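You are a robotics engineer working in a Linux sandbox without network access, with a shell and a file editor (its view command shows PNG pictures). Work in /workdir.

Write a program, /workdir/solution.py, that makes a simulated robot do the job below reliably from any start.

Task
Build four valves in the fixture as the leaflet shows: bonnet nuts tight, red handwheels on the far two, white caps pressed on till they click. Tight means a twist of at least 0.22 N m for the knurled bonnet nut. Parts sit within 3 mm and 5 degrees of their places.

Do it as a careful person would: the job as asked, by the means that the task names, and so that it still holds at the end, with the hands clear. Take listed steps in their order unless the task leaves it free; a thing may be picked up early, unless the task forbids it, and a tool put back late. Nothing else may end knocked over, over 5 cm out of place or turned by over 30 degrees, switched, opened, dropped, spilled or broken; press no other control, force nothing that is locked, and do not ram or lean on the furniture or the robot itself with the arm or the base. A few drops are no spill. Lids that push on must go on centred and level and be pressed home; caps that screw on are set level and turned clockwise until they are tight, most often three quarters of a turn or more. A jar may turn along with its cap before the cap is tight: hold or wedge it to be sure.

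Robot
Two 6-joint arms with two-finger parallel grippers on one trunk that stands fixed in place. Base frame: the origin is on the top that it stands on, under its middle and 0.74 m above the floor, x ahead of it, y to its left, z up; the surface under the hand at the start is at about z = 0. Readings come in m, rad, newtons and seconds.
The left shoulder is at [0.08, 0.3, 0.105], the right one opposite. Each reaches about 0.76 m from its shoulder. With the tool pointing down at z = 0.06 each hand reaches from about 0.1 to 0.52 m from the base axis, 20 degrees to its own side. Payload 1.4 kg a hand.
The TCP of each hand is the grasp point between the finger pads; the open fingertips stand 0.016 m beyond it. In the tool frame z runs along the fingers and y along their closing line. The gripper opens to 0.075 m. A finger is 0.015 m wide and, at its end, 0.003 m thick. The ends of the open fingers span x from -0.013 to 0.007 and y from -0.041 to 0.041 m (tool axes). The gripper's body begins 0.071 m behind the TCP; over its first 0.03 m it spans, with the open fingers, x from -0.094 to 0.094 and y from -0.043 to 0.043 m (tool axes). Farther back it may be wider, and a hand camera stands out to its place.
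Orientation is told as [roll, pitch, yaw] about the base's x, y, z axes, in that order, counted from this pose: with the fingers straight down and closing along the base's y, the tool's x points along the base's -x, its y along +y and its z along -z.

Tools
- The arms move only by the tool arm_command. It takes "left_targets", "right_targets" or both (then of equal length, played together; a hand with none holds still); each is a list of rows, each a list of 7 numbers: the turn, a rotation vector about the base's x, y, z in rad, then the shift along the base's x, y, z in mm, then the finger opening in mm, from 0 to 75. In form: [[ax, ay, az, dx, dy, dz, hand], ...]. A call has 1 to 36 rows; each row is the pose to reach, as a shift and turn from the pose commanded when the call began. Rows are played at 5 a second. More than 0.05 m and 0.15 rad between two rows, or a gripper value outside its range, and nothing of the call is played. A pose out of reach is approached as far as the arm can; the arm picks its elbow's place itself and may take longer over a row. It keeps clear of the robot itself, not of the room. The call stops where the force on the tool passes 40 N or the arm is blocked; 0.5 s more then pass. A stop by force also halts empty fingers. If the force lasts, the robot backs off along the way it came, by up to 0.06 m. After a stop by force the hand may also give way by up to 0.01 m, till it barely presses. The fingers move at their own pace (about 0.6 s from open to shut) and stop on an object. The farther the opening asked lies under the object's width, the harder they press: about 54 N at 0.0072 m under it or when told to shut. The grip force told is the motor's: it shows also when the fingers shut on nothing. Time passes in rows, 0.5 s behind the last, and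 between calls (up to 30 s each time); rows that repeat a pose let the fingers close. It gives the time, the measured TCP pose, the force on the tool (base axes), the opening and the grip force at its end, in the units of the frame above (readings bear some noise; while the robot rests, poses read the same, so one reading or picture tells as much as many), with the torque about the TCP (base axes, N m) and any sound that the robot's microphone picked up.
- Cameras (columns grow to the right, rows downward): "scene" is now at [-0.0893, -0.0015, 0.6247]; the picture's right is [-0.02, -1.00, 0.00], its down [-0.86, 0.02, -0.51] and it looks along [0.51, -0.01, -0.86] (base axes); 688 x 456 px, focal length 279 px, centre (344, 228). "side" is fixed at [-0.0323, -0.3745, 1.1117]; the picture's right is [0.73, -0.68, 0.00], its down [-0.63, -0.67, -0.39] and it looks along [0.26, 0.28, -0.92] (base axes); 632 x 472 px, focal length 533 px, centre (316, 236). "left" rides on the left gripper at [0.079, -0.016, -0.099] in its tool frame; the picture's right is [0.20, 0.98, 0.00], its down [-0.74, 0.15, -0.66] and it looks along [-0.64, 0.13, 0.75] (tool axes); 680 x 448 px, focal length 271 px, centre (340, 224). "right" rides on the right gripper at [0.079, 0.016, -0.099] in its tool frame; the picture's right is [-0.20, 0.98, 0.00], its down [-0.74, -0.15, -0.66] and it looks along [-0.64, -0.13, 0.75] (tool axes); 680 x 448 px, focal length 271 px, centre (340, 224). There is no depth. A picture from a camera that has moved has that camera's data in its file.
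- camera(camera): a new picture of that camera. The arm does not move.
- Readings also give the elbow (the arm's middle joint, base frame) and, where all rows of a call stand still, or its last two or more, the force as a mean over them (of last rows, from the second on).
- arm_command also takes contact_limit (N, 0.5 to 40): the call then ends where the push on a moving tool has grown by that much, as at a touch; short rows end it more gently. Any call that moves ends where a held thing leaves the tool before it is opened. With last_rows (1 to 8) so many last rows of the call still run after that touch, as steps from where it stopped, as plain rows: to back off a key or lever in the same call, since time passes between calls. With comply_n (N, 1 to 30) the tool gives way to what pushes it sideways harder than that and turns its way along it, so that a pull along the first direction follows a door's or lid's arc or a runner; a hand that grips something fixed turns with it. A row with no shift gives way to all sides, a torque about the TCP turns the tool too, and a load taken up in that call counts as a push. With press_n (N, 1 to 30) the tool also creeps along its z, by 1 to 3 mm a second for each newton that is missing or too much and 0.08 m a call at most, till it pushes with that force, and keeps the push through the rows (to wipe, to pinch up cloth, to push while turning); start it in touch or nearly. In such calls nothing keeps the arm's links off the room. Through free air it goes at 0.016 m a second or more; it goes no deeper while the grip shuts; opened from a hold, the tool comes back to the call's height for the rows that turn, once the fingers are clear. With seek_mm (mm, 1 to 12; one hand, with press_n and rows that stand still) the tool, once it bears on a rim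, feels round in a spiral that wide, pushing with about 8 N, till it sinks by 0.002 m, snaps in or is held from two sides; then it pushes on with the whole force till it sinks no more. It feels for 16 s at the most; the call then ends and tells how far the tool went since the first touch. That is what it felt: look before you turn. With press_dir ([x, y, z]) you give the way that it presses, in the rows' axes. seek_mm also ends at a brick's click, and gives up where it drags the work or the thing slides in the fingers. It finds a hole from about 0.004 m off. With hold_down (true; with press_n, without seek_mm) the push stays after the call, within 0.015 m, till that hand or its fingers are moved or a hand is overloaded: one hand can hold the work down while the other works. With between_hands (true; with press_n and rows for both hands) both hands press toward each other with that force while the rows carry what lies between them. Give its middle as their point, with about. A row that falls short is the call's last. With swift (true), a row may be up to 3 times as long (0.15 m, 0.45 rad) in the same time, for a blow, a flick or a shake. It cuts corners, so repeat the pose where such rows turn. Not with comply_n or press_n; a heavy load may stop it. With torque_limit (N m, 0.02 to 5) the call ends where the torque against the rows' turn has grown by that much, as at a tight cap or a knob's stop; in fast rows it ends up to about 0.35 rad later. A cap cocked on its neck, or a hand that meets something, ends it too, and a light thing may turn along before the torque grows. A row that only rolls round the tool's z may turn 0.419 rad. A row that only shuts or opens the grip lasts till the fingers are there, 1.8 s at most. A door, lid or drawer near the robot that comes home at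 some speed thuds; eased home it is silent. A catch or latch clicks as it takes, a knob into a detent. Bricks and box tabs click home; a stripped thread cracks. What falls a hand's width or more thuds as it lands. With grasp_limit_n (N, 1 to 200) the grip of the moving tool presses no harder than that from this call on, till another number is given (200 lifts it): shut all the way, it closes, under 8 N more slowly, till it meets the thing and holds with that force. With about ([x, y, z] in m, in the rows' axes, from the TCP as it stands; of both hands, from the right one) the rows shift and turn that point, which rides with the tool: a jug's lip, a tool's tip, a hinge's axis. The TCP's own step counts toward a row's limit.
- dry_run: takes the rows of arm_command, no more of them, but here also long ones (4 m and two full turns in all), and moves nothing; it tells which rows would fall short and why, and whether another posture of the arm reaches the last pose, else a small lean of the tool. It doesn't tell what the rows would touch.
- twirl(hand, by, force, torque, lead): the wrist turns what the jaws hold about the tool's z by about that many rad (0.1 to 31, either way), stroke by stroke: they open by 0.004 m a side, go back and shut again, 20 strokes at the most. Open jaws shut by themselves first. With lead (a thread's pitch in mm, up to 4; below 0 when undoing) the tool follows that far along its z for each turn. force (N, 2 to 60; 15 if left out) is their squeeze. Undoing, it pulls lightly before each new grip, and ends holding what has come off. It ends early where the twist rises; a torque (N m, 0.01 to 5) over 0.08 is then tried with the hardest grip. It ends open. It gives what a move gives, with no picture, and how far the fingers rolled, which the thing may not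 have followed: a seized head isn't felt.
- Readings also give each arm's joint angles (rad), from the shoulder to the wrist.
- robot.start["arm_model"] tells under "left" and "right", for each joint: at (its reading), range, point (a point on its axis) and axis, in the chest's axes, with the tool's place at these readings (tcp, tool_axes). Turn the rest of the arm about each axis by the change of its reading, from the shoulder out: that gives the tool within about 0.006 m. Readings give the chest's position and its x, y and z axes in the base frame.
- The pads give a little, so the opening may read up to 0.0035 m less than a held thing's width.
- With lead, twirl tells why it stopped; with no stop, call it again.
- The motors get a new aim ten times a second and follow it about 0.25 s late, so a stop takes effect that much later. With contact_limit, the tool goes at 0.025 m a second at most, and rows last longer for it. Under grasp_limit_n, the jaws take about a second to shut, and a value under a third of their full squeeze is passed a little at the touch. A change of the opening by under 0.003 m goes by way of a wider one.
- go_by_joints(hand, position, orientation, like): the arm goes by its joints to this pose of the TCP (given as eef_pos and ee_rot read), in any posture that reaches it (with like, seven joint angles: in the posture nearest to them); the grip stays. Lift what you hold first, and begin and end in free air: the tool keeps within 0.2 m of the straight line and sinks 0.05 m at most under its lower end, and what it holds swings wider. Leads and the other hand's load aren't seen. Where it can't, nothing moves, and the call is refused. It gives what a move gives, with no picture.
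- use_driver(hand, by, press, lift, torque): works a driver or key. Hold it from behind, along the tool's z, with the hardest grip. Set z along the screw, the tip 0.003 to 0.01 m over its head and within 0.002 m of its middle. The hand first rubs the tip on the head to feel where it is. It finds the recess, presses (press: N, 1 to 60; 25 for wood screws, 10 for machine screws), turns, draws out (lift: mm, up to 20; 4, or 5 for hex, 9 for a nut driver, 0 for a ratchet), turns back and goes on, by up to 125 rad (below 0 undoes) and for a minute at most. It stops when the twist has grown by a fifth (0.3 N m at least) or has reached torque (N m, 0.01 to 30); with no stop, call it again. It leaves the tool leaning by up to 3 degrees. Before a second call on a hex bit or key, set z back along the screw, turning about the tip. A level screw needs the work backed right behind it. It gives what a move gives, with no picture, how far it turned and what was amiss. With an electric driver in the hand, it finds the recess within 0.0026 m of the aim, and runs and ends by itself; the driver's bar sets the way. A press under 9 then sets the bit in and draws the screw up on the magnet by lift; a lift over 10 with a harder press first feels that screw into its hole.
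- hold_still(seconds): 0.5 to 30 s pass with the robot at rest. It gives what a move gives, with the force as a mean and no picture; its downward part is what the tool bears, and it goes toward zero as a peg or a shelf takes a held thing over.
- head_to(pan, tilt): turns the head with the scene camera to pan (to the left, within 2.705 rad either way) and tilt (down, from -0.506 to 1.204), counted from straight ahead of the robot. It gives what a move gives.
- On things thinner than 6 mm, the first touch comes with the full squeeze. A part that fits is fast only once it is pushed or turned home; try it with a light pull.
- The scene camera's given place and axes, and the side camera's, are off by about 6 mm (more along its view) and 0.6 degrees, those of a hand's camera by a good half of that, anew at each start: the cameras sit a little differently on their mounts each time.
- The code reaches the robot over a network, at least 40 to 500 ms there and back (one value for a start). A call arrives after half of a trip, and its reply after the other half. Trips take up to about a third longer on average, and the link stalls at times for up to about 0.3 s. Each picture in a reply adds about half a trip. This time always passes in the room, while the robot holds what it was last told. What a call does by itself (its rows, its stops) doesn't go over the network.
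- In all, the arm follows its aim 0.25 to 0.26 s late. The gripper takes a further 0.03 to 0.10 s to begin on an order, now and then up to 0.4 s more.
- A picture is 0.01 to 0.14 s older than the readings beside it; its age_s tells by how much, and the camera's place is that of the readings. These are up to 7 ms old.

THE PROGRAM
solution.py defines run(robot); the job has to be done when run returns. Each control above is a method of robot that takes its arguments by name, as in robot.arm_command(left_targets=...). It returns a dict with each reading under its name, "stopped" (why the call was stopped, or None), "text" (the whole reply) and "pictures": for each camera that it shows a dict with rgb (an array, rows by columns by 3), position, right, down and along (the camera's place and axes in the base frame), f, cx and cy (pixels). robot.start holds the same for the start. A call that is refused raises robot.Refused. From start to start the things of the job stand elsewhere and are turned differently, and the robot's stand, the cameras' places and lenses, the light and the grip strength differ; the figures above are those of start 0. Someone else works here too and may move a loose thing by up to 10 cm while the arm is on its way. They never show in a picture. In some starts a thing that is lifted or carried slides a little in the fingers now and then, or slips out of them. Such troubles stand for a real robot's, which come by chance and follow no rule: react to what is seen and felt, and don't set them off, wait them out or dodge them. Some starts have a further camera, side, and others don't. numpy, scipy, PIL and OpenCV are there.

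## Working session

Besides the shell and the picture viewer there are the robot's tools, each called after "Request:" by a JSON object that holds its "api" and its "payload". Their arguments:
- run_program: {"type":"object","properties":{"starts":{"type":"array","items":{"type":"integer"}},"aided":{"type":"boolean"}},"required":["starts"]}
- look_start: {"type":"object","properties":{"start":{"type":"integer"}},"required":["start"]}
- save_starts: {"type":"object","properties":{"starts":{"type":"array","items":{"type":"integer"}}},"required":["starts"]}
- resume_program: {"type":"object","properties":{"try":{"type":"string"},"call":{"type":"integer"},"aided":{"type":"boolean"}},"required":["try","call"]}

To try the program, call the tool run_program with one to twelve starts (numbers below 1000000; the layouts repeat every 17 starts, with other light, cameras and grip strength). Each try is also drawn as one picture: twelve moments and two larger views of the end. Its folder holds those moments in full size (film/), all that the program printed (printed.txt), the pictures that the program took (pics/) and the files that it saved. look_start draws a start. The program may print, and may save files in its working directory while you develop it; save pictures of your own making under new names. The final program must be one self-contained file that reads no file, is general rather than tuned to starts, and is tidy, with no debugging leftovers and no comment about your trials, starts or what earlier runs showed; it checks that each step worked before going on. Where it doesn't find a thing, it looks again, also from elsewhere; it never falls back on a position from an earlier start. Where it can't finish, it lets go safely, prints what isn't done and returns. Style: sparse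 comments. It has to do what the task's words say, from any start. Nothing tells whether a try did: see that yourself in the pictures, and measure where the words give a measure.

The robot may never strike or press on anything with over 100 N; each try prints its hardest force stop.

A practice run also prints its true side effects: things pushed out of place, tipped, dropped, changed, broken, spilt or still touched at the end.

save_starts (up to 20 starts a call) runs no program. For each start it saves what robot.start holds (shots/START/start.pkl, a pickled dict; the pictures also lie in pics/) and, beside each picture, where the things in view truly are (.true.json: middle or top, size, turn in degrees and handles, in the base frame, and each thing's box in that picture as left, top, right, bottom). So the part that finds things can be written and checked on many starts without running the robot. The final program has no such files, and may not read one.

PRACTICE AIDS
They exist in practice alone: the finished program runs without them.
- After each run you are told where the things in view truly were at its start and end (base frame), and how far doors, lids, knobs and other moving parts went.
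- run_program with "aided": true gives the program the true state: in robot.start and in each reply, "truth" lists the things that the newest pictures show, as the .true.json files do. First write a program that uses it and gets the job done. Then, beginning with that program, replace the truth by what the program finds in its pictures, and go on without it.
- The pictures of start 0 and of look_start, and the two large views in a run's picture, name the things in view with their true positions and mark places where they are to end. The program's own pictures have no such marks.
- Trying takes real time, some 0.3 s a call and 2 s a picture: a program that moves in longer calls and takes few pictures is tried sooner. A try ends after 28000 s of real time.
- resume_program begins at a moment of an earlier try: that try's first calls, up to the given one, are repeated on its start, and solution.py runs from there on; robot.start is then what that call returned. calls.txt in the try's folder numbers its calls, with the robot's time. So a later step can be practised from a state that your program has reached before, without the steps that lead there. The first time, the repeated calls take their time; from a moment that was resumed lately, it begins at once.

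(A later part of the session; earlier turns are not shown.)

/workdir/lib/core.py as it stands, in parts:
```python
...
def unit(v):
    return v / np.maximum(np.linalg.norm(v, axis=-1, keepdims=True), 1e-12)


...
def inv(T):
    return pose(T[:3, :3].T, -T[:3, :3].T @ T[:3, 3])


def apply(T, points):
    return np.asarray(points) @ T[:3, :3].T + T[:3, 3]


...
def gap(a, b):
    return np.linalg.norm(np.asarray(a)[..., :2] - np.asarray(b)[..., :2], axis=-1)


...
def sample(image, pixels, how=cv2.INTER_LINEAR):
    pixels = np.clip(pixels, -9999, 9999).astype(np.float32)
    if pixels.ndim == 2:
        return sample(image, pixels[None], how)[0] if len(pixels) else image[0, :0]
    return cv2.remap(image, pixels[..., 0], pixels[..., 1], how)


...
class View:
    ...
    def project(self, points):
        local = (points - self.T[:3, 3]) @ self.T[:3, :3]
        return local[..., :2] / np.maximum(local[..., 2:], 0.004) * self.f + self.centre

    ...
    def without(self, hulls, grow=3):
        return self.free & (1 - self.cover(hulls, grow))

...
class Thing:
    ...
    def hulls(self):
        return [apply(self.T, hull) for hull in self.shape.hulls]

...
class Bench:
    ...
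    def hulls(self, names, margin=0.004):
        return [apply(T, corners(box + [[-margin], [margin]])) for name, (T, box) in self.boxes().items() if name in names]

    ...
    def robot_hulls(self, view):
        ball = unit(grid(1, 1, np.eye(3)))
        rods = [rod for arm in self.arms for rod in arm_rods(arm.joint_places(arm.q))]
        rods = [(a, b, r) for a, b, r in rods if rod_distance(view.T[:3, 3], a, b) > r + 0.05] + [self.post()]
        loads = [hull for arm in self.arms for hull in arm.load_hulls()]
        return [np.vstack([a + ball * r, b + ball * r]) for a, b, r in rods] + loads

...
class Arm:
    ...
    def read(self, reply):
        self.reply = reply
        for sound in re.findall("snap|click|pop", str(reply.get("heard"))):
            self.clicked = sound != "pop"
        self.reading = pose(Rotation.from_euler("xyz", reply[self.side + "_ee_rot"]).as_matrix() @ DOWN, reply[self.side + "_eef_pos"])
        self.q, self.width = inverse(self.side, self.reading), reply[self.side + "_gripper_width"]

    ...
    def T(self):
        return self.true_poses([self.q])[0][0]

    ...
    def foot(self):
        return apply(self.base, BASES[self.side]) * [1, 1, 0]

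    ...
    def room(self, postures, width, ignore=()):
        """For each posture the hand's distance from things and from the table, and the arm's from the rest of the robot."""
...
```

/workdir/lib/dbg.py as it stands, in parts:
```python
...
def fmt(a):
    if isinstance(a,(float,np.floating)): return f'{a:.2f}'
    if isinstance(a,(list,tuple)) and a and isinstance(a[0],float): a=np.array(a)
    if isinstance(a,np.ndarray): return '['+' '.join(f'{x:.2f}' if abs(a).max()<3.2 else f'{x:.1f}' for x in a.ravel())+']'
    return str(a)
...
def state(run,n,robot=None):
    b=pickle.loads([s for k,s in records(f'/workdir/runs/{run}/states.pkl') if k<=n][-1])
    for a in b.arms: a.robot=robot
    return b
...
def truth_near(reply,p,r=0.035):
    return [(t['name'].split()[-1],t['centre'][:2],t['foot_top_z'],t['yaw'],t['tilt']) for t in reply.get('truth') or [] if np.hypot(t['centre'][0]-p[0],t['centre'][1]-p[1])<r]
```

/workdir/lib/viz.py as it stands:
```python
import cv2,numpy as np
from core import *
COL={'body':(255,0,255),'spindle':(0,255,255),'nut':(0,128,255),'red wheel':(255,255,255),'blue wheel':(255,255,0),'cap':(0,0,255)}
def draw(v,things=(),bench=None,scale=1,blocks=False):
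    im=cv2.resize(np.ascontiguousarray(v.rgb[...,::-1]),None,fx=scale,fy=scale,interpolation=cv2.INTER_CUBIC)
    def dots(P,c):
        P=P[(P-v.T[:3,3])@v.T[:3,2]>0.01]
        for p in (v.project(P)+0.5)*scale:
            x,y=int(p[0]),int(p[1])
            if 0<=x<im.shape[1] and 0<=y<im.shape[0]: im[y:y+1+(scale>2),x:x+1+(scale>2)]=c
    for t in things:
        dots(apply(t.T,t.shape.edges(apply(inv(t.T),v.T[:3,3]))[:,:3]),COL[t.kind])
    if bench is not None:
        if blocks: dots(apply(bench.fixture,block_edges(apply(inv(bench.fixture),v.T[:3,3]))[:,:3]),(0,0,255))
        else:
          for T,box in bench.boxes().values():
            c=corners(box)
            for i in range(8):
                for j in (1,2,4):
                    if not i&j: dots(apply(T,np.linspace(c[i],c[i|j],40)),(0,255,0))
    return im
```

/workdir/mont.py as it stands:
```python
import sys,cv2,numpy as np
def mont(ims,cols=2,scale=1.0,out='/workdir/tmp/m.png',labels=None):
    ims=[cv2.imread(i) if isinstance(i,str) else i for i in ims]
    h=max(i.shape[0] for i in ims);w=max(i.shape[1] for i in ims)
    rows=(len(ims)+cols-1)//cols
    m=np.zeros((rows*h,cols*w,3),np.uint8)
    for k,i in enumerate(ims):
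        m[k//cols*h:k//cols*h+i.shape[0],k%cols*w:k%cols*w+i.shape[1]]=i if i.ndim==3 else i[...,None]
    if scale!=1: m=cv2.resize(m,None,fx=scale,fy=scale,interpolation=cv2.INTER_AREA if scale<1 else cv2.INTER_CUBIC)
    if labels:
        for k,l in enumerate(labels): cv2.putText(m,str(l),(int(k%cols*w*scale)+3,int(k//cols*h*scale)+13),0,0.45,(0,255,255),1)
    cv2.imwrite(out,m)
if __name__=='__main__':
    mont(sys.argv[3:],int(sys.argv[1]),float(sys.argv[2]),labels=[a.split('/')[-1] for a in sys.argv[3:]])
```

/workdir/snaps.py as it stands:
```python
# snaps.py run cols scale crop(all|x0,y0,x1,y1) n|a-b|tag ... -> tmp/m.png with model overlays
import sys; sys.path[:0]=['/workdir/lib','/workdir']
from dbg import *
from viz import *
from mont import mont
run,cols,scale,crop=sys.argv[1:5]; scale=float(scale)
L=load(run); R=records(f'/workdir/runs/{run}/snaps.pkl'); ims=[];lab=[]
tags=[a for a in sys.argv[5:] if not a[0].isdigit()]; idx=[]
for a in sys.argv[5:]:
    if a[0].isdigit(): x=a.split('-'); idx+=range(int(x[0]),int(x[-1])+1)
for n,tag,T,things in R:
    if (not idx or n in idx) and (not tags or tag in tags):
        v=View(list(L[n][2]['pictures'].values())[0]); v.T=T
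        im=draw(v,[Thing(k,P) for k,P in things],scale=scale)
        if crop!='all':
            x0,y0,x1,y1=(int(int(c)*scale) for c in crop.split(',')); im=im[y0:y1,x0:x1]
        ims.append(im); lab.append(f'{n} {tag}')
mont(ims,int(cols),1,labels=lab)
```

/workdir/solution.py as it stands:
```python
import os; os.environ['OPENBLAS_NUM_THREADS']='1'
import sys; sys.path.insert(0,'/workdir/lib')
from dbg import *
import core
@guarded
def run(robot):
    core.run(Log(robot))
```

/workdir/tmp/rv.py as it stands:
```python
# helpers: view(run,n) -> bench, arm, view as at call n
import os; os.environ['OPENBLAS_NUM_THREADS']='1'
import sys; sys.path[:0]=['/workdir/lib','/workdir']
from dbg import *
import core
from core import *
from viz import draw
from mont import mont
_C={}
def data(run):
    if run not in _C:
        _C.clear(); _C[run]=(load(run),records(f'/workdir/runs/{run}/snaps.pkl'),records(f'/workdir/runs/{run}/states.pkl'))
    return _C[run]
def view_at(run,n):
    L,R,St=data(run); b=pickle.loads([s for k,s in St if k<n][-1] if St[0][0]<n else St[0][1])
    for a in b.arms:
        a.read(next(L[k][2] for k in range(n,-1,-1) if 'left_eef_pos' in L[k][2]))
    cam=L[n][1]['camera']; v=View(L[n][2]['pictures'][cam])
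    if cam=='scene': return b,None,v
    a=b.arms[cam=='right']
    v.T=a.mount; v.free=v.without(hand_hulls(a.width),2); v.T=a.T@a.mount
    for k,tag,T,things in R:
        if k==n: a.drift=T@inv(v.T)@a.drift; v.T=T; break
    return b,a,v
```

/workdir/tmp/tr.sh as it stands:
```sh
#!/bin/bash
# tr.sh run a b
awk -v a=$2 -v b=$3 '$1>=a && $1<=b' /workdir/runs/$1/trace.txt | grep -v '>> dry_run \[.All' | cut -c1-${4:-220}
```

```bash
cd /workdir/tmp && cat > calls.py <<'E'
from rv import *
run,a,z=sys.argv[1],int(sys.argv[2]),int(sys.argv[3])
L,R,St=data(run); b=state(run,a)
for n in range(a,z+1):
    name,kw,o=L[n]
    if name!='arm_command': print(n,name); continue
    side='left' if 'left_targets' in kw else 'right'; arm=b.arms[side=='right']; arm.read(o)
    rows=np.array(kw[side+'_targets'])
    print(n,side[0],len(rows),fmt(rows[-1]),'T',fmt(arm.T[:3,3]*1000),'F',o[side+'_ft_force'],'w %.1f'%(arm.width*1000),'q',fmt(arm.q),'room',fmt(np.ravel(arm.room([arm.q],arm.width,b.loose))*1000))
E
python3 calls.py 019_start5 773 792; python3 calls.py 019_start22 1191 1206; cd ..; python3 snaps.py 019_start5 2 1.4 all 776-780 766
```

```text
773 camera
774 dry_run
775 l 15 [0.2 0.8 1.4 -360.9 -38.8 -79.5 35.0] T [175.8 255.3 94.1] F [2.9, 0.9, -0.3] w 34.7 q [-0.20 0.07 0.52 -0.06 -0.13 0.12] room [49.7 76.0 73.0]
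776 camera
777 dry_run
778 l 4 [-0.0 0.0 -0.0 -0.4 -0.0 0.0 35.0] T [175.2 254.9 94.0] F [1.7, 1.0, 0.8] w 34.7 q [-0.20 0.07 0.52 -0.05 -0.13 0.12] room [49.7 76.0 72.5]
779 l 5 [0.1 0.3 -0.0 -37.3 -0.2 -58.1 35.0] T [136.8 256.0 35.0] F [0.6, 0.9, 1.6] w 34.7 q [-0.23 0.34 0.70 -0.21 -0.15 0.14] room [15.4 19.1 39.7]
780 camera
781 l 2 [0.0 -0.0 0.0 -11.3 -3.2 -13.5 35.0] T [130.1 252.9 28.0] F [7.5, 2.2, 7.8] w 34.7 q [-0.25 0.34 0.73 -0.25 -0.17 0.16] room [15.0 12.1 34.2]
782 l 1 [0.0 -0.0 0.0 -3.8 -0.2 -5.6 35.0] T [128.2 253.1 27.6] F [8.8, 3.5, 11.8] w 34.3 q [-0.25 0.34 0.74 -0.26 -0.17 0.16] room [13.2 11.7 32.6]
783 l 1 [0.0 -0.0 0.0 -2.2 -0.3 -5.3 35.0] T [128.0 253.0 27.2] F [10.6, 4.2, 19.3] w 34.3 q [-0.26 0.34 0.74 -0.26 -0.17 0.16] room [13.0 11.3 32.3]
784 l 1 [0.0 -0.0 0.0 -2.0 -0.3 -5.0 35.0] T [127.8 252.9 26.8] F [11.7, 7.0, 24.5] w 34.3 q [-0.26 0.34 0.74 -0.26 -0.17 0.16] room [13.1 10.8 32.2]
785 l 1 [-0.00 -0.00 -0.00 0.00 0.00 -0.00 0.00] T [123.7 249.8 31.9] F [0.7, 0.0, 0.5] w 0.0 q [-0.27 0.33 0.74 -0.24 -0.18 0.18] room [16.2 15.3 31.9]
786 l 1 [0.0 0.0 0.0 0.0 0.0 0.0 12.0] T [125.6 249.2 28.4] F [0.2, 0.1, -0.3] w 11.9 q [-0.27 0.33 0.75 -0.26 -0.18 0.18] room [17.1 12.5 32.5]
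787 l 4 [-0.0 -0.1 0.0 0.3 0.3 46.0 12.0] T [125.6 249.3 28.4] F [0.6, 0.4, 1.4] w 11.9 q [-0.27 0.33 0.75 -0.26 -0.18 0.18] room [17.1 12.5 32.5]
788 l 9 [-0.0 -0.0 -0.0 -1.4 0.8 49.6 12.0] T [125.6 249.3 28.4] F [1.0, 0.8, 1.6] w 11.9 q [-0.27 0.33 0.75 -0.26 -0.18 0.18] room [17.1 12.5 32.5]
789 dry_run
790 dry_run
791 l 11 [0.2 -0.9 0.6 90.7 -117.0 116.0 12.0] T [213.4 130.4 149.9] F [0.9, -0.2, -1.0] w 11.9 q [-0.66 -0.20 0.34 -0.21 -0.01 1.29] room [52.6 133.3 141.5]
792 camera
1191 camera
1192 dry_run
1193 l 12 [0.3 0.7 0.7 -117.0 243.5 -64.7 35.0] T [156.8 249.3 94.3] F [0.8, 0.4, 1.7] w 34.6 q [-0.21 0.02 0.56 -0.06 -0.13 0.15] room [44.0 76.6 62.9]
1194 camera
1195 dry_run
1196 l 4 [-0.0 0.0 -0.0 8.5 -0.2 -0.0 35.0] T [163.7 249.4 92.9] F [-1.8, -0.3, -0.8] w 34.6 q [-0.20 0.06 0.53 -0.06 -0.14 0.13] room [46.7 74.9 69.6]
1197 l 5 [0.1 0.3 -0.0 -36.9 -0.7 -58.4 35.0] T [127.7 249.8 33.1] F [0.2, 0.8, 1.4] w 34.6 q [-0.24 0.35 0.70 -0.22 -0.17 0.14] room [14.6 17.1 39.7]
1198 camera
1199 l 2 [0.0 -0.0 0.0 -10.8 -1.0 -12.4 35.0] T [122.7 248.8 27.3] F [7.0, 2.3, 7.8] w 34.8 q [-0.24 0.35 0.73 -0.25 -0.17 0.16] room [14.9 11.3 34.9]
1200 l 1 [0.0 -0.0 0.0 -4.9 -0.0 -5.7 35.0] T [121.0 249.2 26.1] F [10.4, 1.2, 15.2] w 34.8 q [-0.24 0.34 0.74 -0.26 -0.17 0.16] room [12.3 10.1 33.1]
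1201 l 1 [0.0 -0.0 0.0 -3.4 -0.3 -4.7 35.0] T [120.4 249.3 25.3] F [11.2, 2.8, 19.6] w 34.8 q [-0.24 0.33 0.74 -0.27 -0.17 0.17] room [11.3 9.2 32.4]
1202 l 1 [0.0 -0.0 0.0 -3.0 -0.4 -3.9 35.0] T [120.0 249.3 24.3] F [11.2, 4.8, 25.1] w 34.8 q [-0.25 0.32 0.75 -0.28 -0.17 0.17] room [10.2 8.1 31.8]
1203 l 1 [0.00 0.00 0.00 0.00 0.00 0.00 0.00] T [118.4 243.0 26.3] F [-0.6, -3.6, -3.4] w 29.3 q [-0.26 0.31 0.75 -0.28 -0.20 0.16] room [11.6 9.8 33.3]
1204 l 1 [0.0 0.0 -0.0 -0.0 0.0 -0.0 41.3] T [119.1 248.3 27.2] F [0.2, -1.2, 1.7] w 41.3 q [-0.25 0.31 0.75 -0.27 -0.18 0.16] room [8.6 11.1 30.1]
1205 l 6 [-0.0 -0.1 0.0 47.0 1.9 49.5 41.3] T [165.8 249.8 74.4] F [1.8, -1.5, -1.9] w 41.3 q [-0.20 0.23 0.52 -0.07 -0.14 0.14] room [54.4 57.4 73.0]
1206 dry_run
```

View /workdir/tmp/m.png

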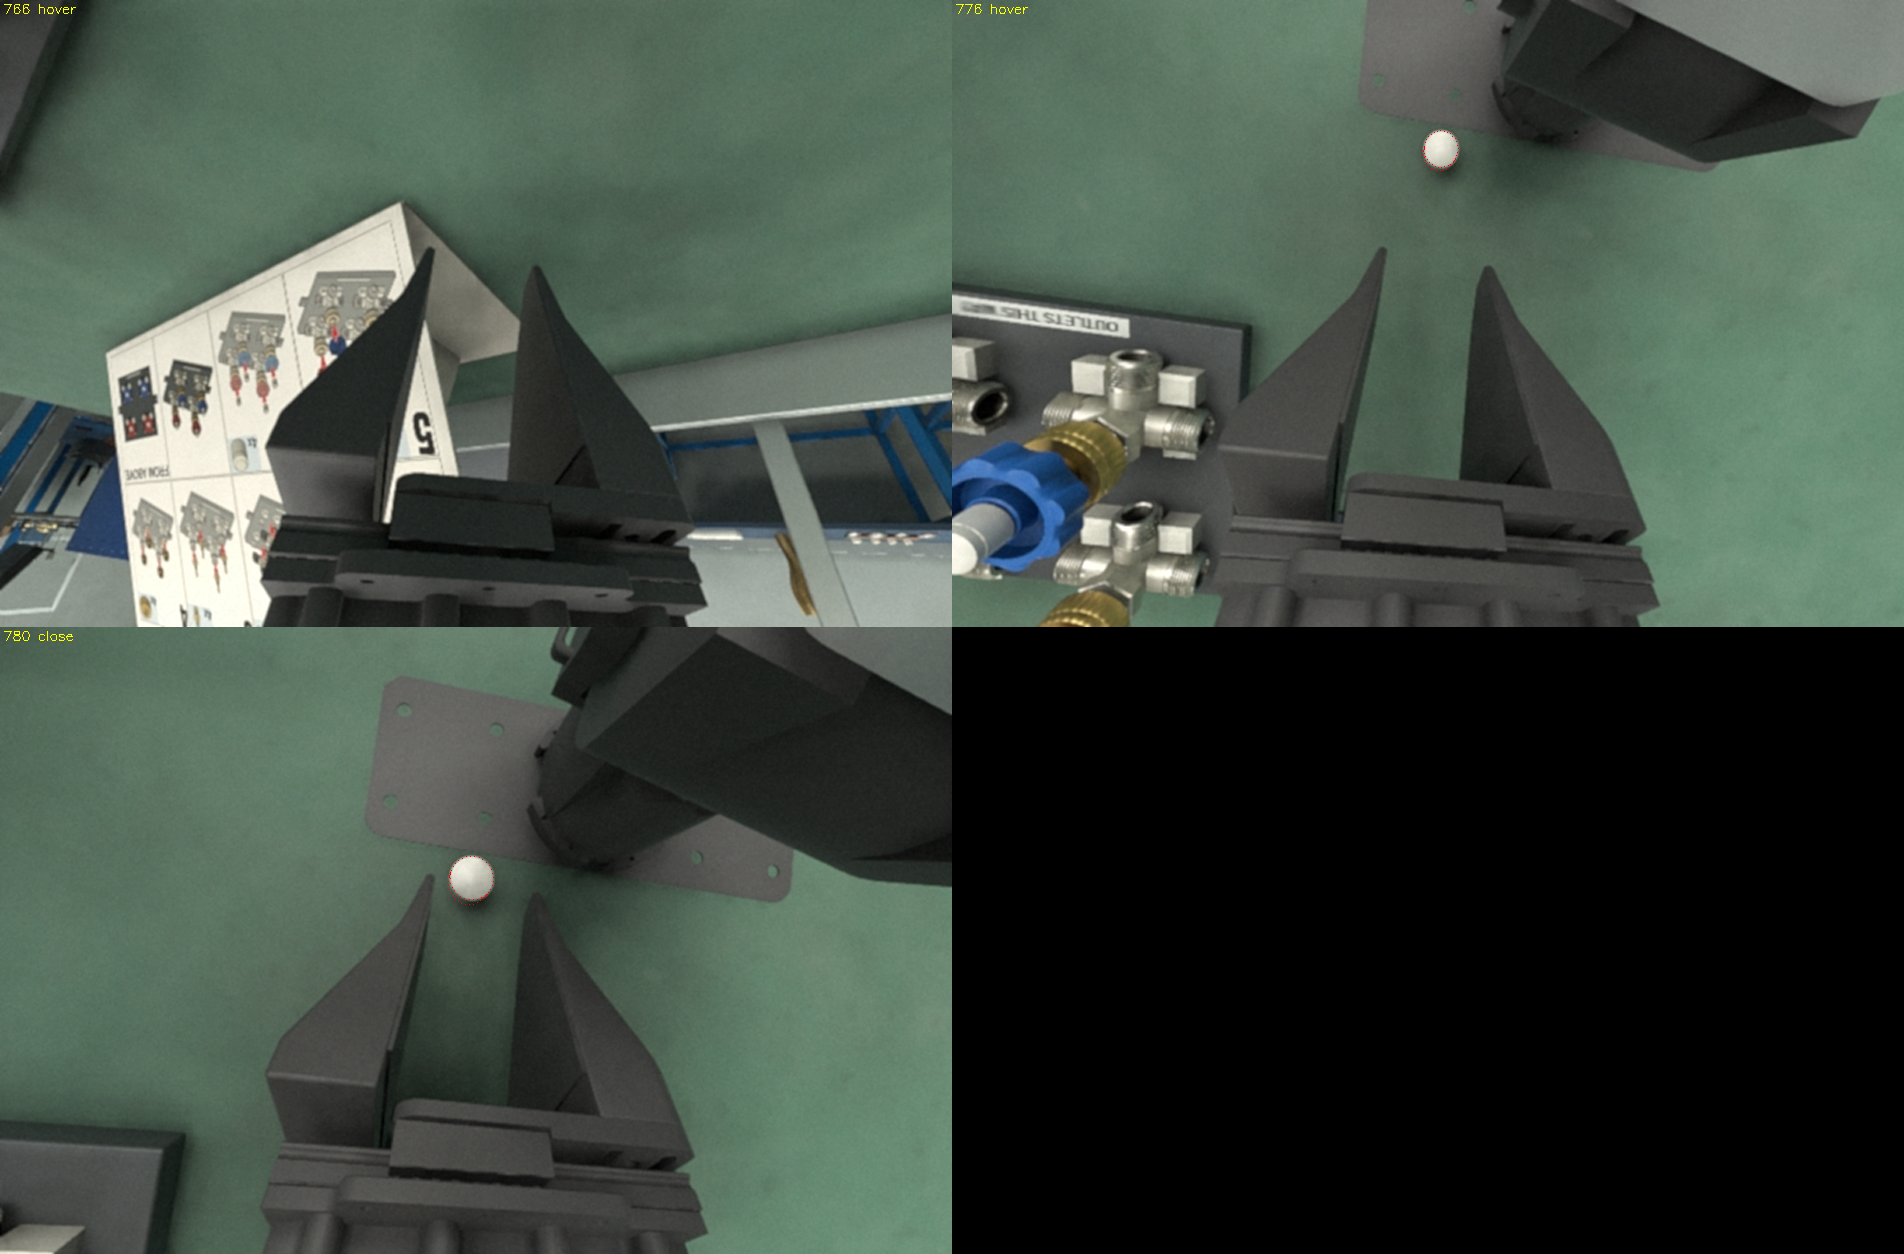

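```bash
cd /workdir/tmp && cat > x7.py <<'E'
from rv import *
for run,ns in (('019_start5',(779,781,782,783,784)),('019_start22',(1197,1199,1200,1201,1202))):
    L,R,St=data(run); b=state(run,ns[0]); arm=b.arms[0]
    for n in ns:
        o=L[n][2]; arm.read(o); F=np.array(o['left_ft_force']); t=np.array(o['left_torque']); Rr=arm.T[:3,:3]
        r=np.cross(F,t)/(F@F); p=arm.T[:3,3]+r; p0=p-F*p[2]/F[2]
        print(n,F,t,'line pt tool',r@Rr*1000,'dir tool',unit(F)@Rr,'at table',p0*1000,apply(inv(arm.T),p0)*1000, 'tool z-row',Rr[2])
E
python3 x7.py; ls ../runs/019_start5/film | head -20
```

```text
779 [0.6 0.9 1.6] [ 0.08  0.05 -0.08] line pt tool [21.384 46.702 37.088] dir tool [ 0.371  0.468 -0.802] at table [ 87.081 289.807   0.   ] [10.74  33.275 60.131] tool z-row [ 0.707 -0.003 -0.708]
781 [7.5 2.2 7.8] [-0.23 -1.15  0.41] line pt tool [-104.605  -39.191  -10.276] dir tool [ 0.019  0.205 -0.978] at table [248.142 223.884   0.   ] [-103.559  -27.96   -63.757] tool z-row [ 0.706  0.    -0.708]
782 [ 8.8  3.5 11.8] [-0.38 -1.66  0.62] line pt tool [-108.343  -42.677  -26.882] dir tool [ 0.145  0.237 -0.961] at table [245.923 218.715   0.   ] [-102.702  -33.431  -64.299] tool z-row [ 0.71   0.001 -0.705]
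783 [10.6  4.2 19.3] [-0.36 -2.45  0.6 ] line pt tool [-104.653  -25.695  -35.808] dir tool [ 0.275  0.193 -0.942] at table [238.84 231.19   0.  ] [-97.808 -20.903 -59.25 ] tool z-row [ 0.707  0.001 -0.707]
784 [11.7  7.  24.5] [-0.64 -3.01  0.97] line pt tool [-100.301  -33.652  -44.865] dir tool [ 0.323  0.254 -0.912] at table [236.11  222.057   0.   ] [-95.742 -30.064 -57.748] tool z-row [ 0.706  0.001 -0.708]
1197 [0.2 0.8 1.4] [ 0.01  0.07 -0.02] line pt tool [32.354  6.461 28.772] dir tool [ 0.523  0.489 -0.698] at table [ 79.44  236.363   0.   ] [ 10.875 -13.594  57.428] tool z-row [ 0.703 -0.005 -0.711]
1199 [7.  2.3 7.8] [-0.03 -1.16  0.36] line pt tool [-110.03   -24.698  -10.204] dir tool [ 0.042  0.215 -0.976] at table [246.709 237.412   0.   ] [-107.552  -12.12   -67.367] tool z-row [ 0.701  0.005 -0.714]
1200 [10.4  1.2 15.2] [ 0.14 -1.97 -0.05] line pt tool [-105.219    7.155  -17.652] dir tool [ 0.17   0.069 -0.983] at table [232.291 259.659   0.   ] [-98.116  10.035 -58.827] tool z-row [ 0.697  0.006 -0.717]
1201 [11.2  2.8 19.6] [ 0.04 -2.48  0.24] line pt tool [-106.072   -4.37   -26.799] dir tool [ 0.238  0.127 -0.963] at table [232.02  249.655   0.   ] [-98.172  -0.169 -58.753] tool z-row [ 0.691  0.006 -0.723]
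1202 [11.2  4.8 25.1] [-0.16 -3.07  0.46] line pt tool [-103.769  -12.33   -38.084] dir tool [ 0.321  0.176 -0.931] at table [230.289 241.171   0.   ] [-97.029  -8.621 -57.649] tool z-row [ 0.683  0.006 -0.73 ]
00_0s.png
01_31s.png
02_116s.png
03_194s.png
04_302s.png
05_468s.png
06_732s.png
07_905s.png
08_1122s.png
09_1380s.png
10_1514s.png
11_1612s.png
```

```bash
cd /workdir && ls runs/018* ; cat runs/018_start*/solution.py 2>/dev/null | head -60; ls -t tmp/*.py | head -30; cat tmp/x3.py
```

```text
runs/018_start0:
calls.txt
dry.pkl
film
film.png
log.pkl
pics
printed.txt
solution.py

runs/018_start1:
calls.txt
dry.pkl
film
film.png
log.pkl
pics
printed.txt
solution.py

runs/018_start2:
calls.txt
dry.pkl
film
film.png
log.pkl
pics
printed.txt
solution.py

runs/018_start3:
calls.txt
dry.pkl
film
film.png
log.pkl
pics
printed.txt
solution.py

runs/018_start4:
calls.txt
dry.pkl
film
film.png
log.pkl
pics
printed.txt
solution.py

runs/018_start5:
calls.txt
dry.pkl
film
film.png
log.pkl
pics
printed.txt
solution.py

runs/018_start6:
calls.txt
dry.pkl
film
film.png
log.pkl
pics
printed.txt
solution.py

runs/018_start7:
calls.txt
dry.pkl
film
film.png
log.pkl
pics
printed.txt
solution.py

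runs/018_start8:
calls.txt
dry.pkl
film
film.png
log.pkl
pics
printed.txt
solution.py

runs/018_start9:
calls.txt
dry.pkl
film
film.png
log.pkl
pics
printed.txt
solution.py
import os; os.environ['OPENBLAS_NUM_THREADS']='1'
import sys; sys.path.insert(0,'/workdir/lib')
from dbg import *
from core import *
@guarded
def run(robot):
    robot=Log(robot)
    rng=np.random.default_rng(int(abs(robot.start['left_eef_pos'][0])*1e5)+int(abs(robot.start['right_eef_pos'][2])*1e5)); out=[]
    st=int(os.getcwd().split('start')[-1]) if 'start' in os.getcwd() else int(rng.integers(8))
    opening=(0.028,0.002)[st%2]; park=([-1.65,0.2,-0.15,-0.15,0,0],[-1.65,0.9,-0.85,-0.6,0,0],[-2.4,0.2,-0.15,-0.15,0,0],[-0.9,0.2,-0.15,-0.15,0,0])[st//2%4]
    arms=[Arm(robot,s) for s in BASES]
    for arm in arms:
        high = np.r_[arm.q[0], arm.rest[1:]]
        arm.play(np.vstack([np.linspace(arm.q, arm.raised(arm.q, 0.15), 3)[1:], np.linspace(arm.raised(arm.q, 0.15), high, 7)[1:]]), opening)
    left,right=arms
    right.play(np.linspace(right.q,park,20)[1:])
    left.robot=robot._r
    for centre,count in (((0.06,0.3),260),((0.06,-0.3),200)):
        k=0
        while k<count:
            a=rng.uniform(-1.6,1.6) if centre[1]>0 else rng.uniform(0.3,1.6)
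            R=turn(np.r_[rng.uniform(-1.2,1.2,2),0])@rot_z(rng.uniform(-3.2,3.2))@DOWN
            if R[2,2]>-0.4 or abs(R[2,1])>0.7: continue
            r=np.r_[0.135,0.12,0.11,np.arange(0.1,0.047,-0.002)]
            P=np.c_[centre[0]+r*np.cos(a),centre[1]+r*np.sin(a),0.008+0*r]
            T=poses(np.tile(R,(len(r),1,1)),P-R@FINGERTIP)
            B=hand_balls(opening,left.mount[:,3])
            if (apply(T[0],B[:,:3])[:,2]-B[:,3]).min()<-0.004: continue
            q=inverse('left',T)
            if slack(q).min()<0.01: continue
            k+=1
            up=np.array([q[0,0],-0.2,0.32,-0.2,0,q[0,5]])
            Q=np.vstack([np.linspace(left.q,up,3)[1:],np.linspace(up,q[0],5)[1:-1],q])
            try: n=left.rehearse(Q)-5
            except robot.Refused as e: n=-99
            out.append((centre,a,R,r,q,right.q,opening,n))
    pickle.dump(out,open('dry.pkl','wb'))
import os; os.environ['OPENBLAS_NUM_THREADS']='1'
import sys; sys.path.insert(0,'/workdir/lib')
from dbg import *
from core import *
@guarded
def run(robot):
    robot=Log(robot)
    rng=np.random.default_rng(int(abs(robot.start['left_eef_pos'][0])*1e5)+int(abs(robot.start['right_eef_pos'][2])*1e5)); out=[]
    st=int(os.getcwd().split('start')[-1]) if 'start' in os.getcwd() else int(rng.integers(8))
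    opening=(0.028,0.002)[st%2]; park=([-1.65,0.2,-0.15,-0.15,0,0],[-1.65,0.9,-0.85,-0.6,0,0],[-2.4,0.2,-0.15,-0.15,0,0],[-0.9,0.2,-0.15,-0.15,0,0])[st//2%4]
    arms=[Arm(robot,s) for s in BASES]
    for arm in arms:
        high = np.r_[arm.q[0], arm.rest[1:]]
        arm.play(np.vstack([np.linspace(arm.q, arm.raised(arm.q, 0.15), 3)[1:], np.linspace(arm.raised(arm.q, 0.15), high, 7)[1:]]), opening)
    left,right=arms
    right.play(np.linspace(right.q,park,20)[1:])
    left.robot=robot._r
    for centre,count in (((0.06,0.3),260),((0.06,-0.3),200)):
        k=0
        while k<count:
            a=rng.uniform(-1.6,1.6) if centre[1]>0 else rng.uniform(0.3,1.6)
            R=turn(np.r_[rng.uniform(-1.2,1.2,2),0])@rot_z(rng.uniform(-3.2,3.2))@DOWN
            if R[2,2]>-0.4 or abs(R[2,1])>0.7: continue
tmp/x7.py
tmp/calls.py
tmp/x6.py
tmp/e25.py
tmp/n2.py
tmp/x5.py
tmp/e24.py
tmp/x1.py
tmp/e23.py
tmp/x10.py
tmp/e22.py
tmp/x9.py
tmp/x8.py
tmp/x4.py
tmp/x3.py
tmp/x2.py
tmp/rv.py
tmp/e21.py
tmp/sv2.py
tmp/e20.py
tmp/p6.py
tmp/sv.py
tmp/p5.py
tmp/e5.py
tmp/gv.py
tmp/dg.py
tmp/df.py
tmp/e4.py
tmp/de.py
tmp/e3.py
import pickle,numpy as np
np.set_printoptions(precision=2,suppress=True,linewidth=200)
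D=pickle.load(open('a.pkl','rb'))+pickle.load(open('b.pkl','rb'))
for name,f in (('edge',lambda X:np.minimum(X[...,0]/0.15,1)*(np.minimum(X[...,2],0.6)-0.3)),('min',lambda X:np.minimum(X[...,0]/0.15,1)*(np.minimum(np.minimum(X[...,1],X[...,2]),0.6)-0.3))):
  for tag in ('hover','close','held','mounted'):
    E=[d for d in D if d[2]==tag]; e=f(np.array([d[3] for d in E]))
    m=e-e.min(1,keepdims=True)
    print(name,tag,'false',[(d[0][4:],d[1],round(x,2)) for d,x in zip(E,m[:,0]) if x>0],'missed',np.sort(m[m[:,0]==0,1:].ravel())[:8])
```

```bash
cd /workdir/tmp && cat > tn.py <<'E'
from rv import *
run,a,z=sys.argv[1],int(sys.argv[2]),int(sys.argv[3]); p=eval(sys.argv[4])
L,R,St=data(run); last=None
for n in range(a,z+1):
    t=truth_near(L[n][2],p,float(sys.argv[5]) if len(sys.argv)>5 else 0.04)
    if t and t!=last: print(n,t); last=t
E
python3 tn.py 019_start5 0 970 "(0.11,0.25)"; python3 tn.py 019_start22 0 1390 "(0.11,0.25)"; python3 - <<'E'
from rv import *
for r in ('019_start5','019_start22'):
    b=state(r,900); print([a.foot() for a in b.arms],b.fixture[:3,3],[a.errors for a in b.arms])
E
cd ..; python3 snaps.py 019_start22 3 1 all 1213 1223 1233 1334 472 416
```

```text
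[array([0.059, 0.307, 0.   ]), array([ 0.072, -0.296,  0.   ])] [0.329 0.058 0.   ] [array([ 0.002, -0.025,  0.004,  0.001,  0.008,  0.004,  0.002,  0.011, -0.002, -0.029, -0.008,  0.007]), array([-0.002, -0.014, -0.007,  0.013,  0.002,  0.   , -0.001,  0.002,  0.002,  0.017,  0.039, -0.048])]
[array([0.051, 0.305, 0.   ]), array([ 0.058, -0.299,  0.   ])] [ 0.319  0.052 -0.   ] [array([ 0.003, -0.023, -0.004, -0.007,  0.004,  0.004, -0.001,  0.008,  0.001, -0.035, -0.007,  0.012]), array([-0.001, -0.019, -0.016, -0.   , -0.003,  0.001, -0.004,  0.006, -0.001,  0.018,  0.041, -0.04 ])]
```

View /workdir/tmp/m.png

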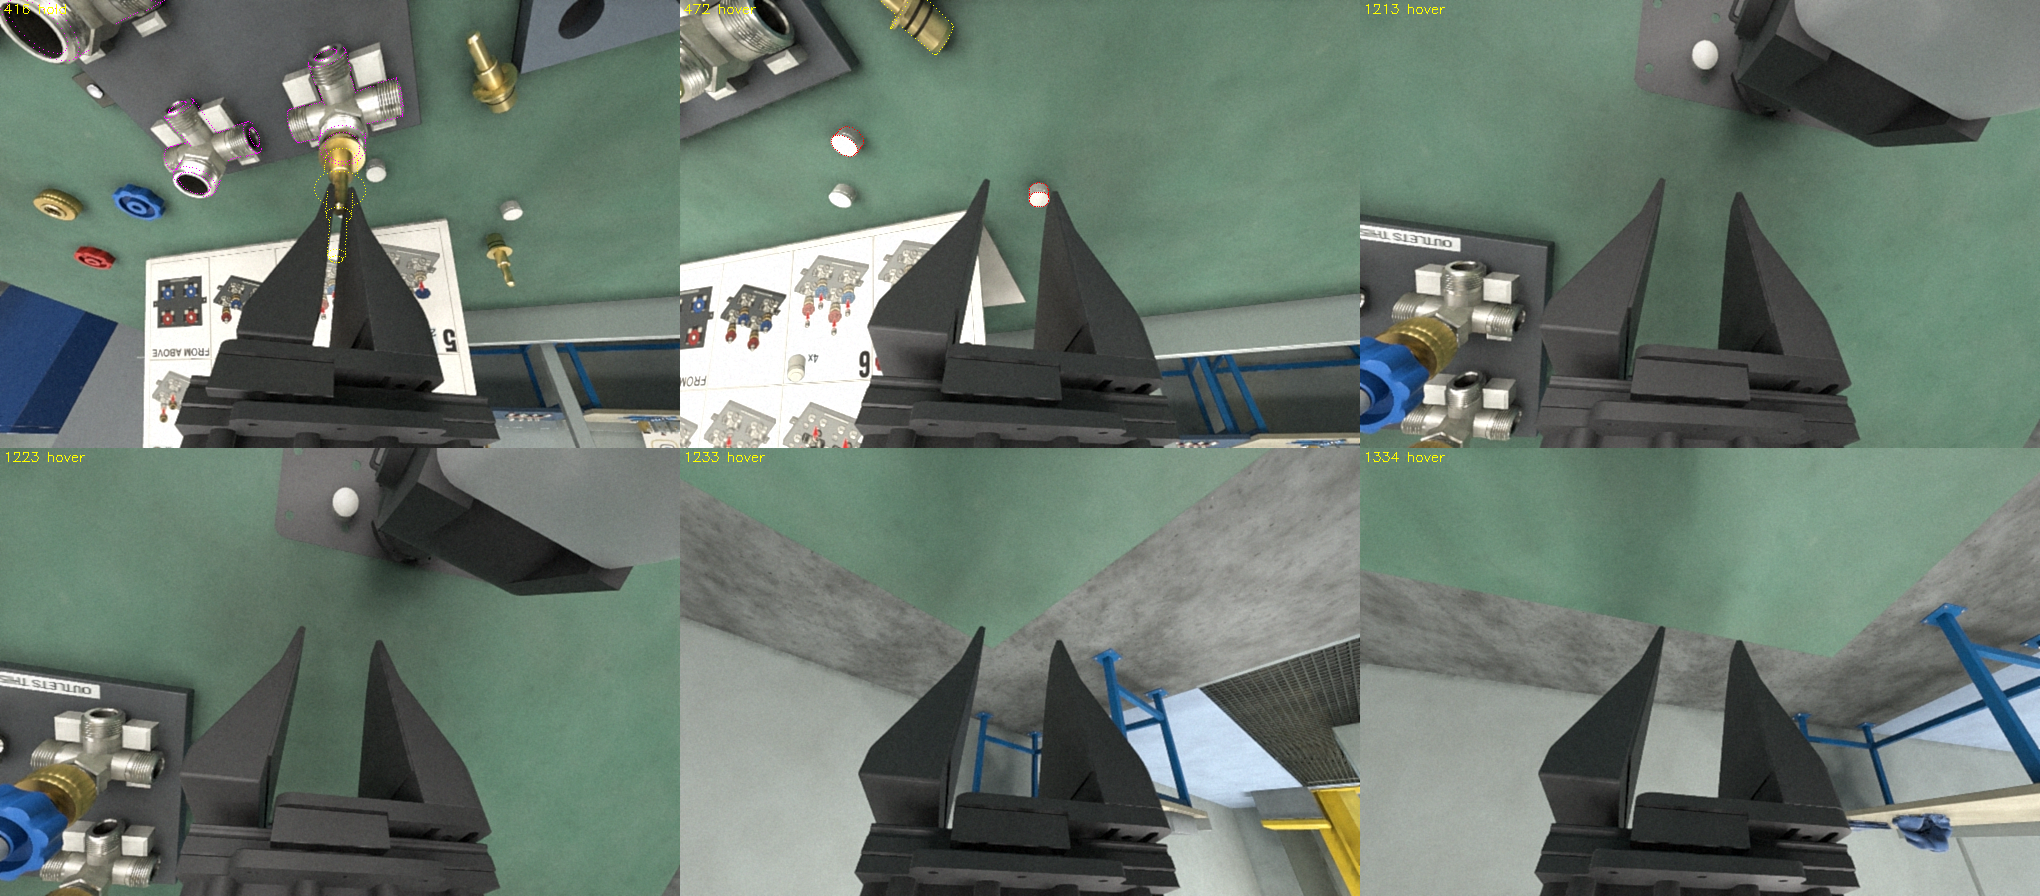

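```bash
cd /workdir/tmp && cat > x8.py <<'E'
from rv import *
b,a,v=view_at('019_start22',472)
t=min(b.loose,key=lambda t:gap(t.middle,[0.463,0.238]))
clear=v.without(b.hulls(["print"], 0) + b.robot_hulls(v),2)
print(t.merit,v.project(t.middle),sample(clear,v.project(t.shape.points),0).mean(),sample(clear,v.project(apply(t.T,t.shape.points)),0).mean())
E
python3 x8.py; ./tr.sh 019_start22 156 200 200 | grep -v "every row"; ./tr.sh 019_start22 325 364 200 | grep -v "every row"; cd ..;  python3 snaps.py 019_start22 3 1 all 156-180 334-340
```

```text
0.2908455839094821 [339.625 127.75 ] 0.0 1.0
156 sight [-0.07 -0.35 0.08]
156 mounted body 2 [-0.67 0.68 -0.75] 0.00 0.69 200
156 FETCH left body [128.2 138.2 23.2]
159 hover body True body [128.2 138.2 23.2] [0.42 -0.09 0.30] 0.99 tilt 0.77
161 plan 0 [367.1 107.0 26.6] lean 0.20 0.21 tilt 0.77 0.00
163 close look [-0.52 -0.75 -0.27] -2.39 0.69
165 grip 27.80 [-0.19 0.25 -0.24] [-1.16 -0.32 0.78 -0.43 -0.21 -1.60]
166 held [-0.69 -0.83 -0.99] -3.01 0.02 0.64
170 sight [-1.27 -0.61 0.18]
170 hold 0.45 0.47  [-0.23 -0.40 0.81] [0.00 -0.02 -0.01]
173 aligned 0 [0.00 0.00 0.00] [0.5 -0.3 14.8]
174 sink 18.20 [1.1 -1.0 -4.6] [2.70 -1.60 0.80] [-0.27 0.20 -0.00]
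175 sink 18.09 [-1.44 -1.00 -0.11] [7.1 -5.0 2.6] [-0.27 0.20 -0.00]
175 sunk [0.6 -3.0 10.1] [1.7 -1.7 10.2]
179 aligned 1 [0.00 0.00 0.00] [-0.4 0.5 14.7]
180 sink 19.06 [-0.3 0.4 -3.7] [2.20 -2.70 0.70] [-0.26 0.20 -0.00]
181 sink 18.56 [-0.32 -0.77 -0.50] [7.4 -4.5 3.8] [-0.26 0.20 -0.00]
181 sunk [-0.3 -0.6 10.5] [-0.3 0.6 11.0]
183 aligned 2 [-0.75 -1.00 0.00] [-1.2 0.0 17.0]
184 sink 18.75 [0.3 -0.3 -6.3] [1.60 -1.20 -0.50] [-0.26 0.21 -0.00]
185 sink 17.66 [0.19 -0.56 -1.09] [2.1 -3.3 2.0] [-0.26 0.21 -0.00]
185 sunk [-0.1 -1.3 9.6] [-0.6 -0.4 10.7]
190 aligned 3 [1.50 0.75 0.00] [2.4 0.5 16.2]
191 sink 19.35 [0.9 -0.7 -4.9] [3.4 -2.3 0.8] [-0.26 0.21 -0.00]
192 sink 18.68 [-0.32 -0.46 -0.68] [6.5 -4.4 4.2] [-0.26 0.21 -0.00]
192 sunk [3.6 -1.3 10.6] [3.5 -0.4 11.3]
196 aligned 4 [1.50 0.75 0.00] [0.3 1.4 16.1]
197 sink 19.91 [1.0 0.6 -4.2] [4.1 -2.9 0.4] [-0.25 0.20 -0.00]
198 sink 20.22 [-1.05 -0.50 0.31] [2.70 -1.20 1.90] [-0.25 0.20 -0.00]
198 sunk [1.0 1.2 12.2] [1.5 1.9 11.9]
326 aligned 28 [1.8 -3.8 0.0] [0.4 -3.4 14.9]
327 sink 17.95 [-0.3 0.5 -5.0] [2.20 -1.40 1.10] [-0.26 0.21 -0.00]
328 sink 18.09 [-0.62 0.32 0.14] [2.3 -1.6 3.7] [-0.26 0.21 -0.00]
328 sunk [0.2 -3.0 10.1] [0.4 -2.9 9.9]
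330 aligned 29 [3.3 -2.8 0.0] [1.9 -2.9 16.6]
331 sink 18.03 [-0.4 0.4 -6.6] [0.40 -0.80 -0.50] [-0.26 0.21 -0.00]
332 sink 18.18 [-0.53 0.32 0.15] [4.8 -4.2 5.3] [-0.26 0.21 -0.00]
332 sunk [1.5 -2.5 10.2] [1.5 -2.5 10.0]
333 TROUBLE the body does not go into its seat
339 hold 0.39 0.39  [-0.12 0.23 0.24] [-0.00 0.00 0.01]
341 sink 6.06 [-0.6 -0.5 -4.6] [-0.10 0.60 -0.70] [-0.15 0.50 -0.00]
342 sink 5.24 [-0.18 0.34 -0.82] [0.10 2.60 0.10] [-0.15 0.50 -0.00]
344 FETCH left body [120.1 62.1 25.5]
347 hover body True body [120.1 62.1 25.5] [2.31 0.09 -0.87] 0.99 tilt 0.47
349 plan 0 [367.1 107.0 26.6] lean 0.20 0.20 tilt 0.47 0.00
351 close look [1.02 -0.06 0.13] -0.81 0.73
353 grip 27.80 [0.44 -0.26 -0.49] [-1.27 -0.07 0.58 -0.68 -0.06 -0.28]
354 held [0.19 -0.53 -0.23] -0.53 0.01 0.73
357 sight [-0.55 0.33 -0.54]
357 hold 0.58 0.64  [-0.15 0.01 0.08] [-0.00 -0.00 0.00]
358 aligned 0 [0.00 0.00 0.00] [-0.3 0.6 15.1]
359 sink 13.94 [-1.2 1.4 -9.2] [3.4 -3.1 0.5] [-0.32 0.21 -0.00]
360 sink 8.26 [0.7 -0.1 -5.7] [3.10 -1.50 1.70] [-0.32 0.21 -0.00]
361 sink 7.88 [-0.31 -0.49 -0.37] [3.1 -3.0 5.2] [-0.32 0.21 -0.00]
361 sunk [-0.52 1.04 -0.11] [-0.31 1.65 0.25]
364 sight [-0.06 -1.08 -0.22]
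364 mounted body 0 [-0.09 0.26 -0.97] 0.01 0.70 203
364 FETCH left spindle [179.3 232.6 32.2]
```

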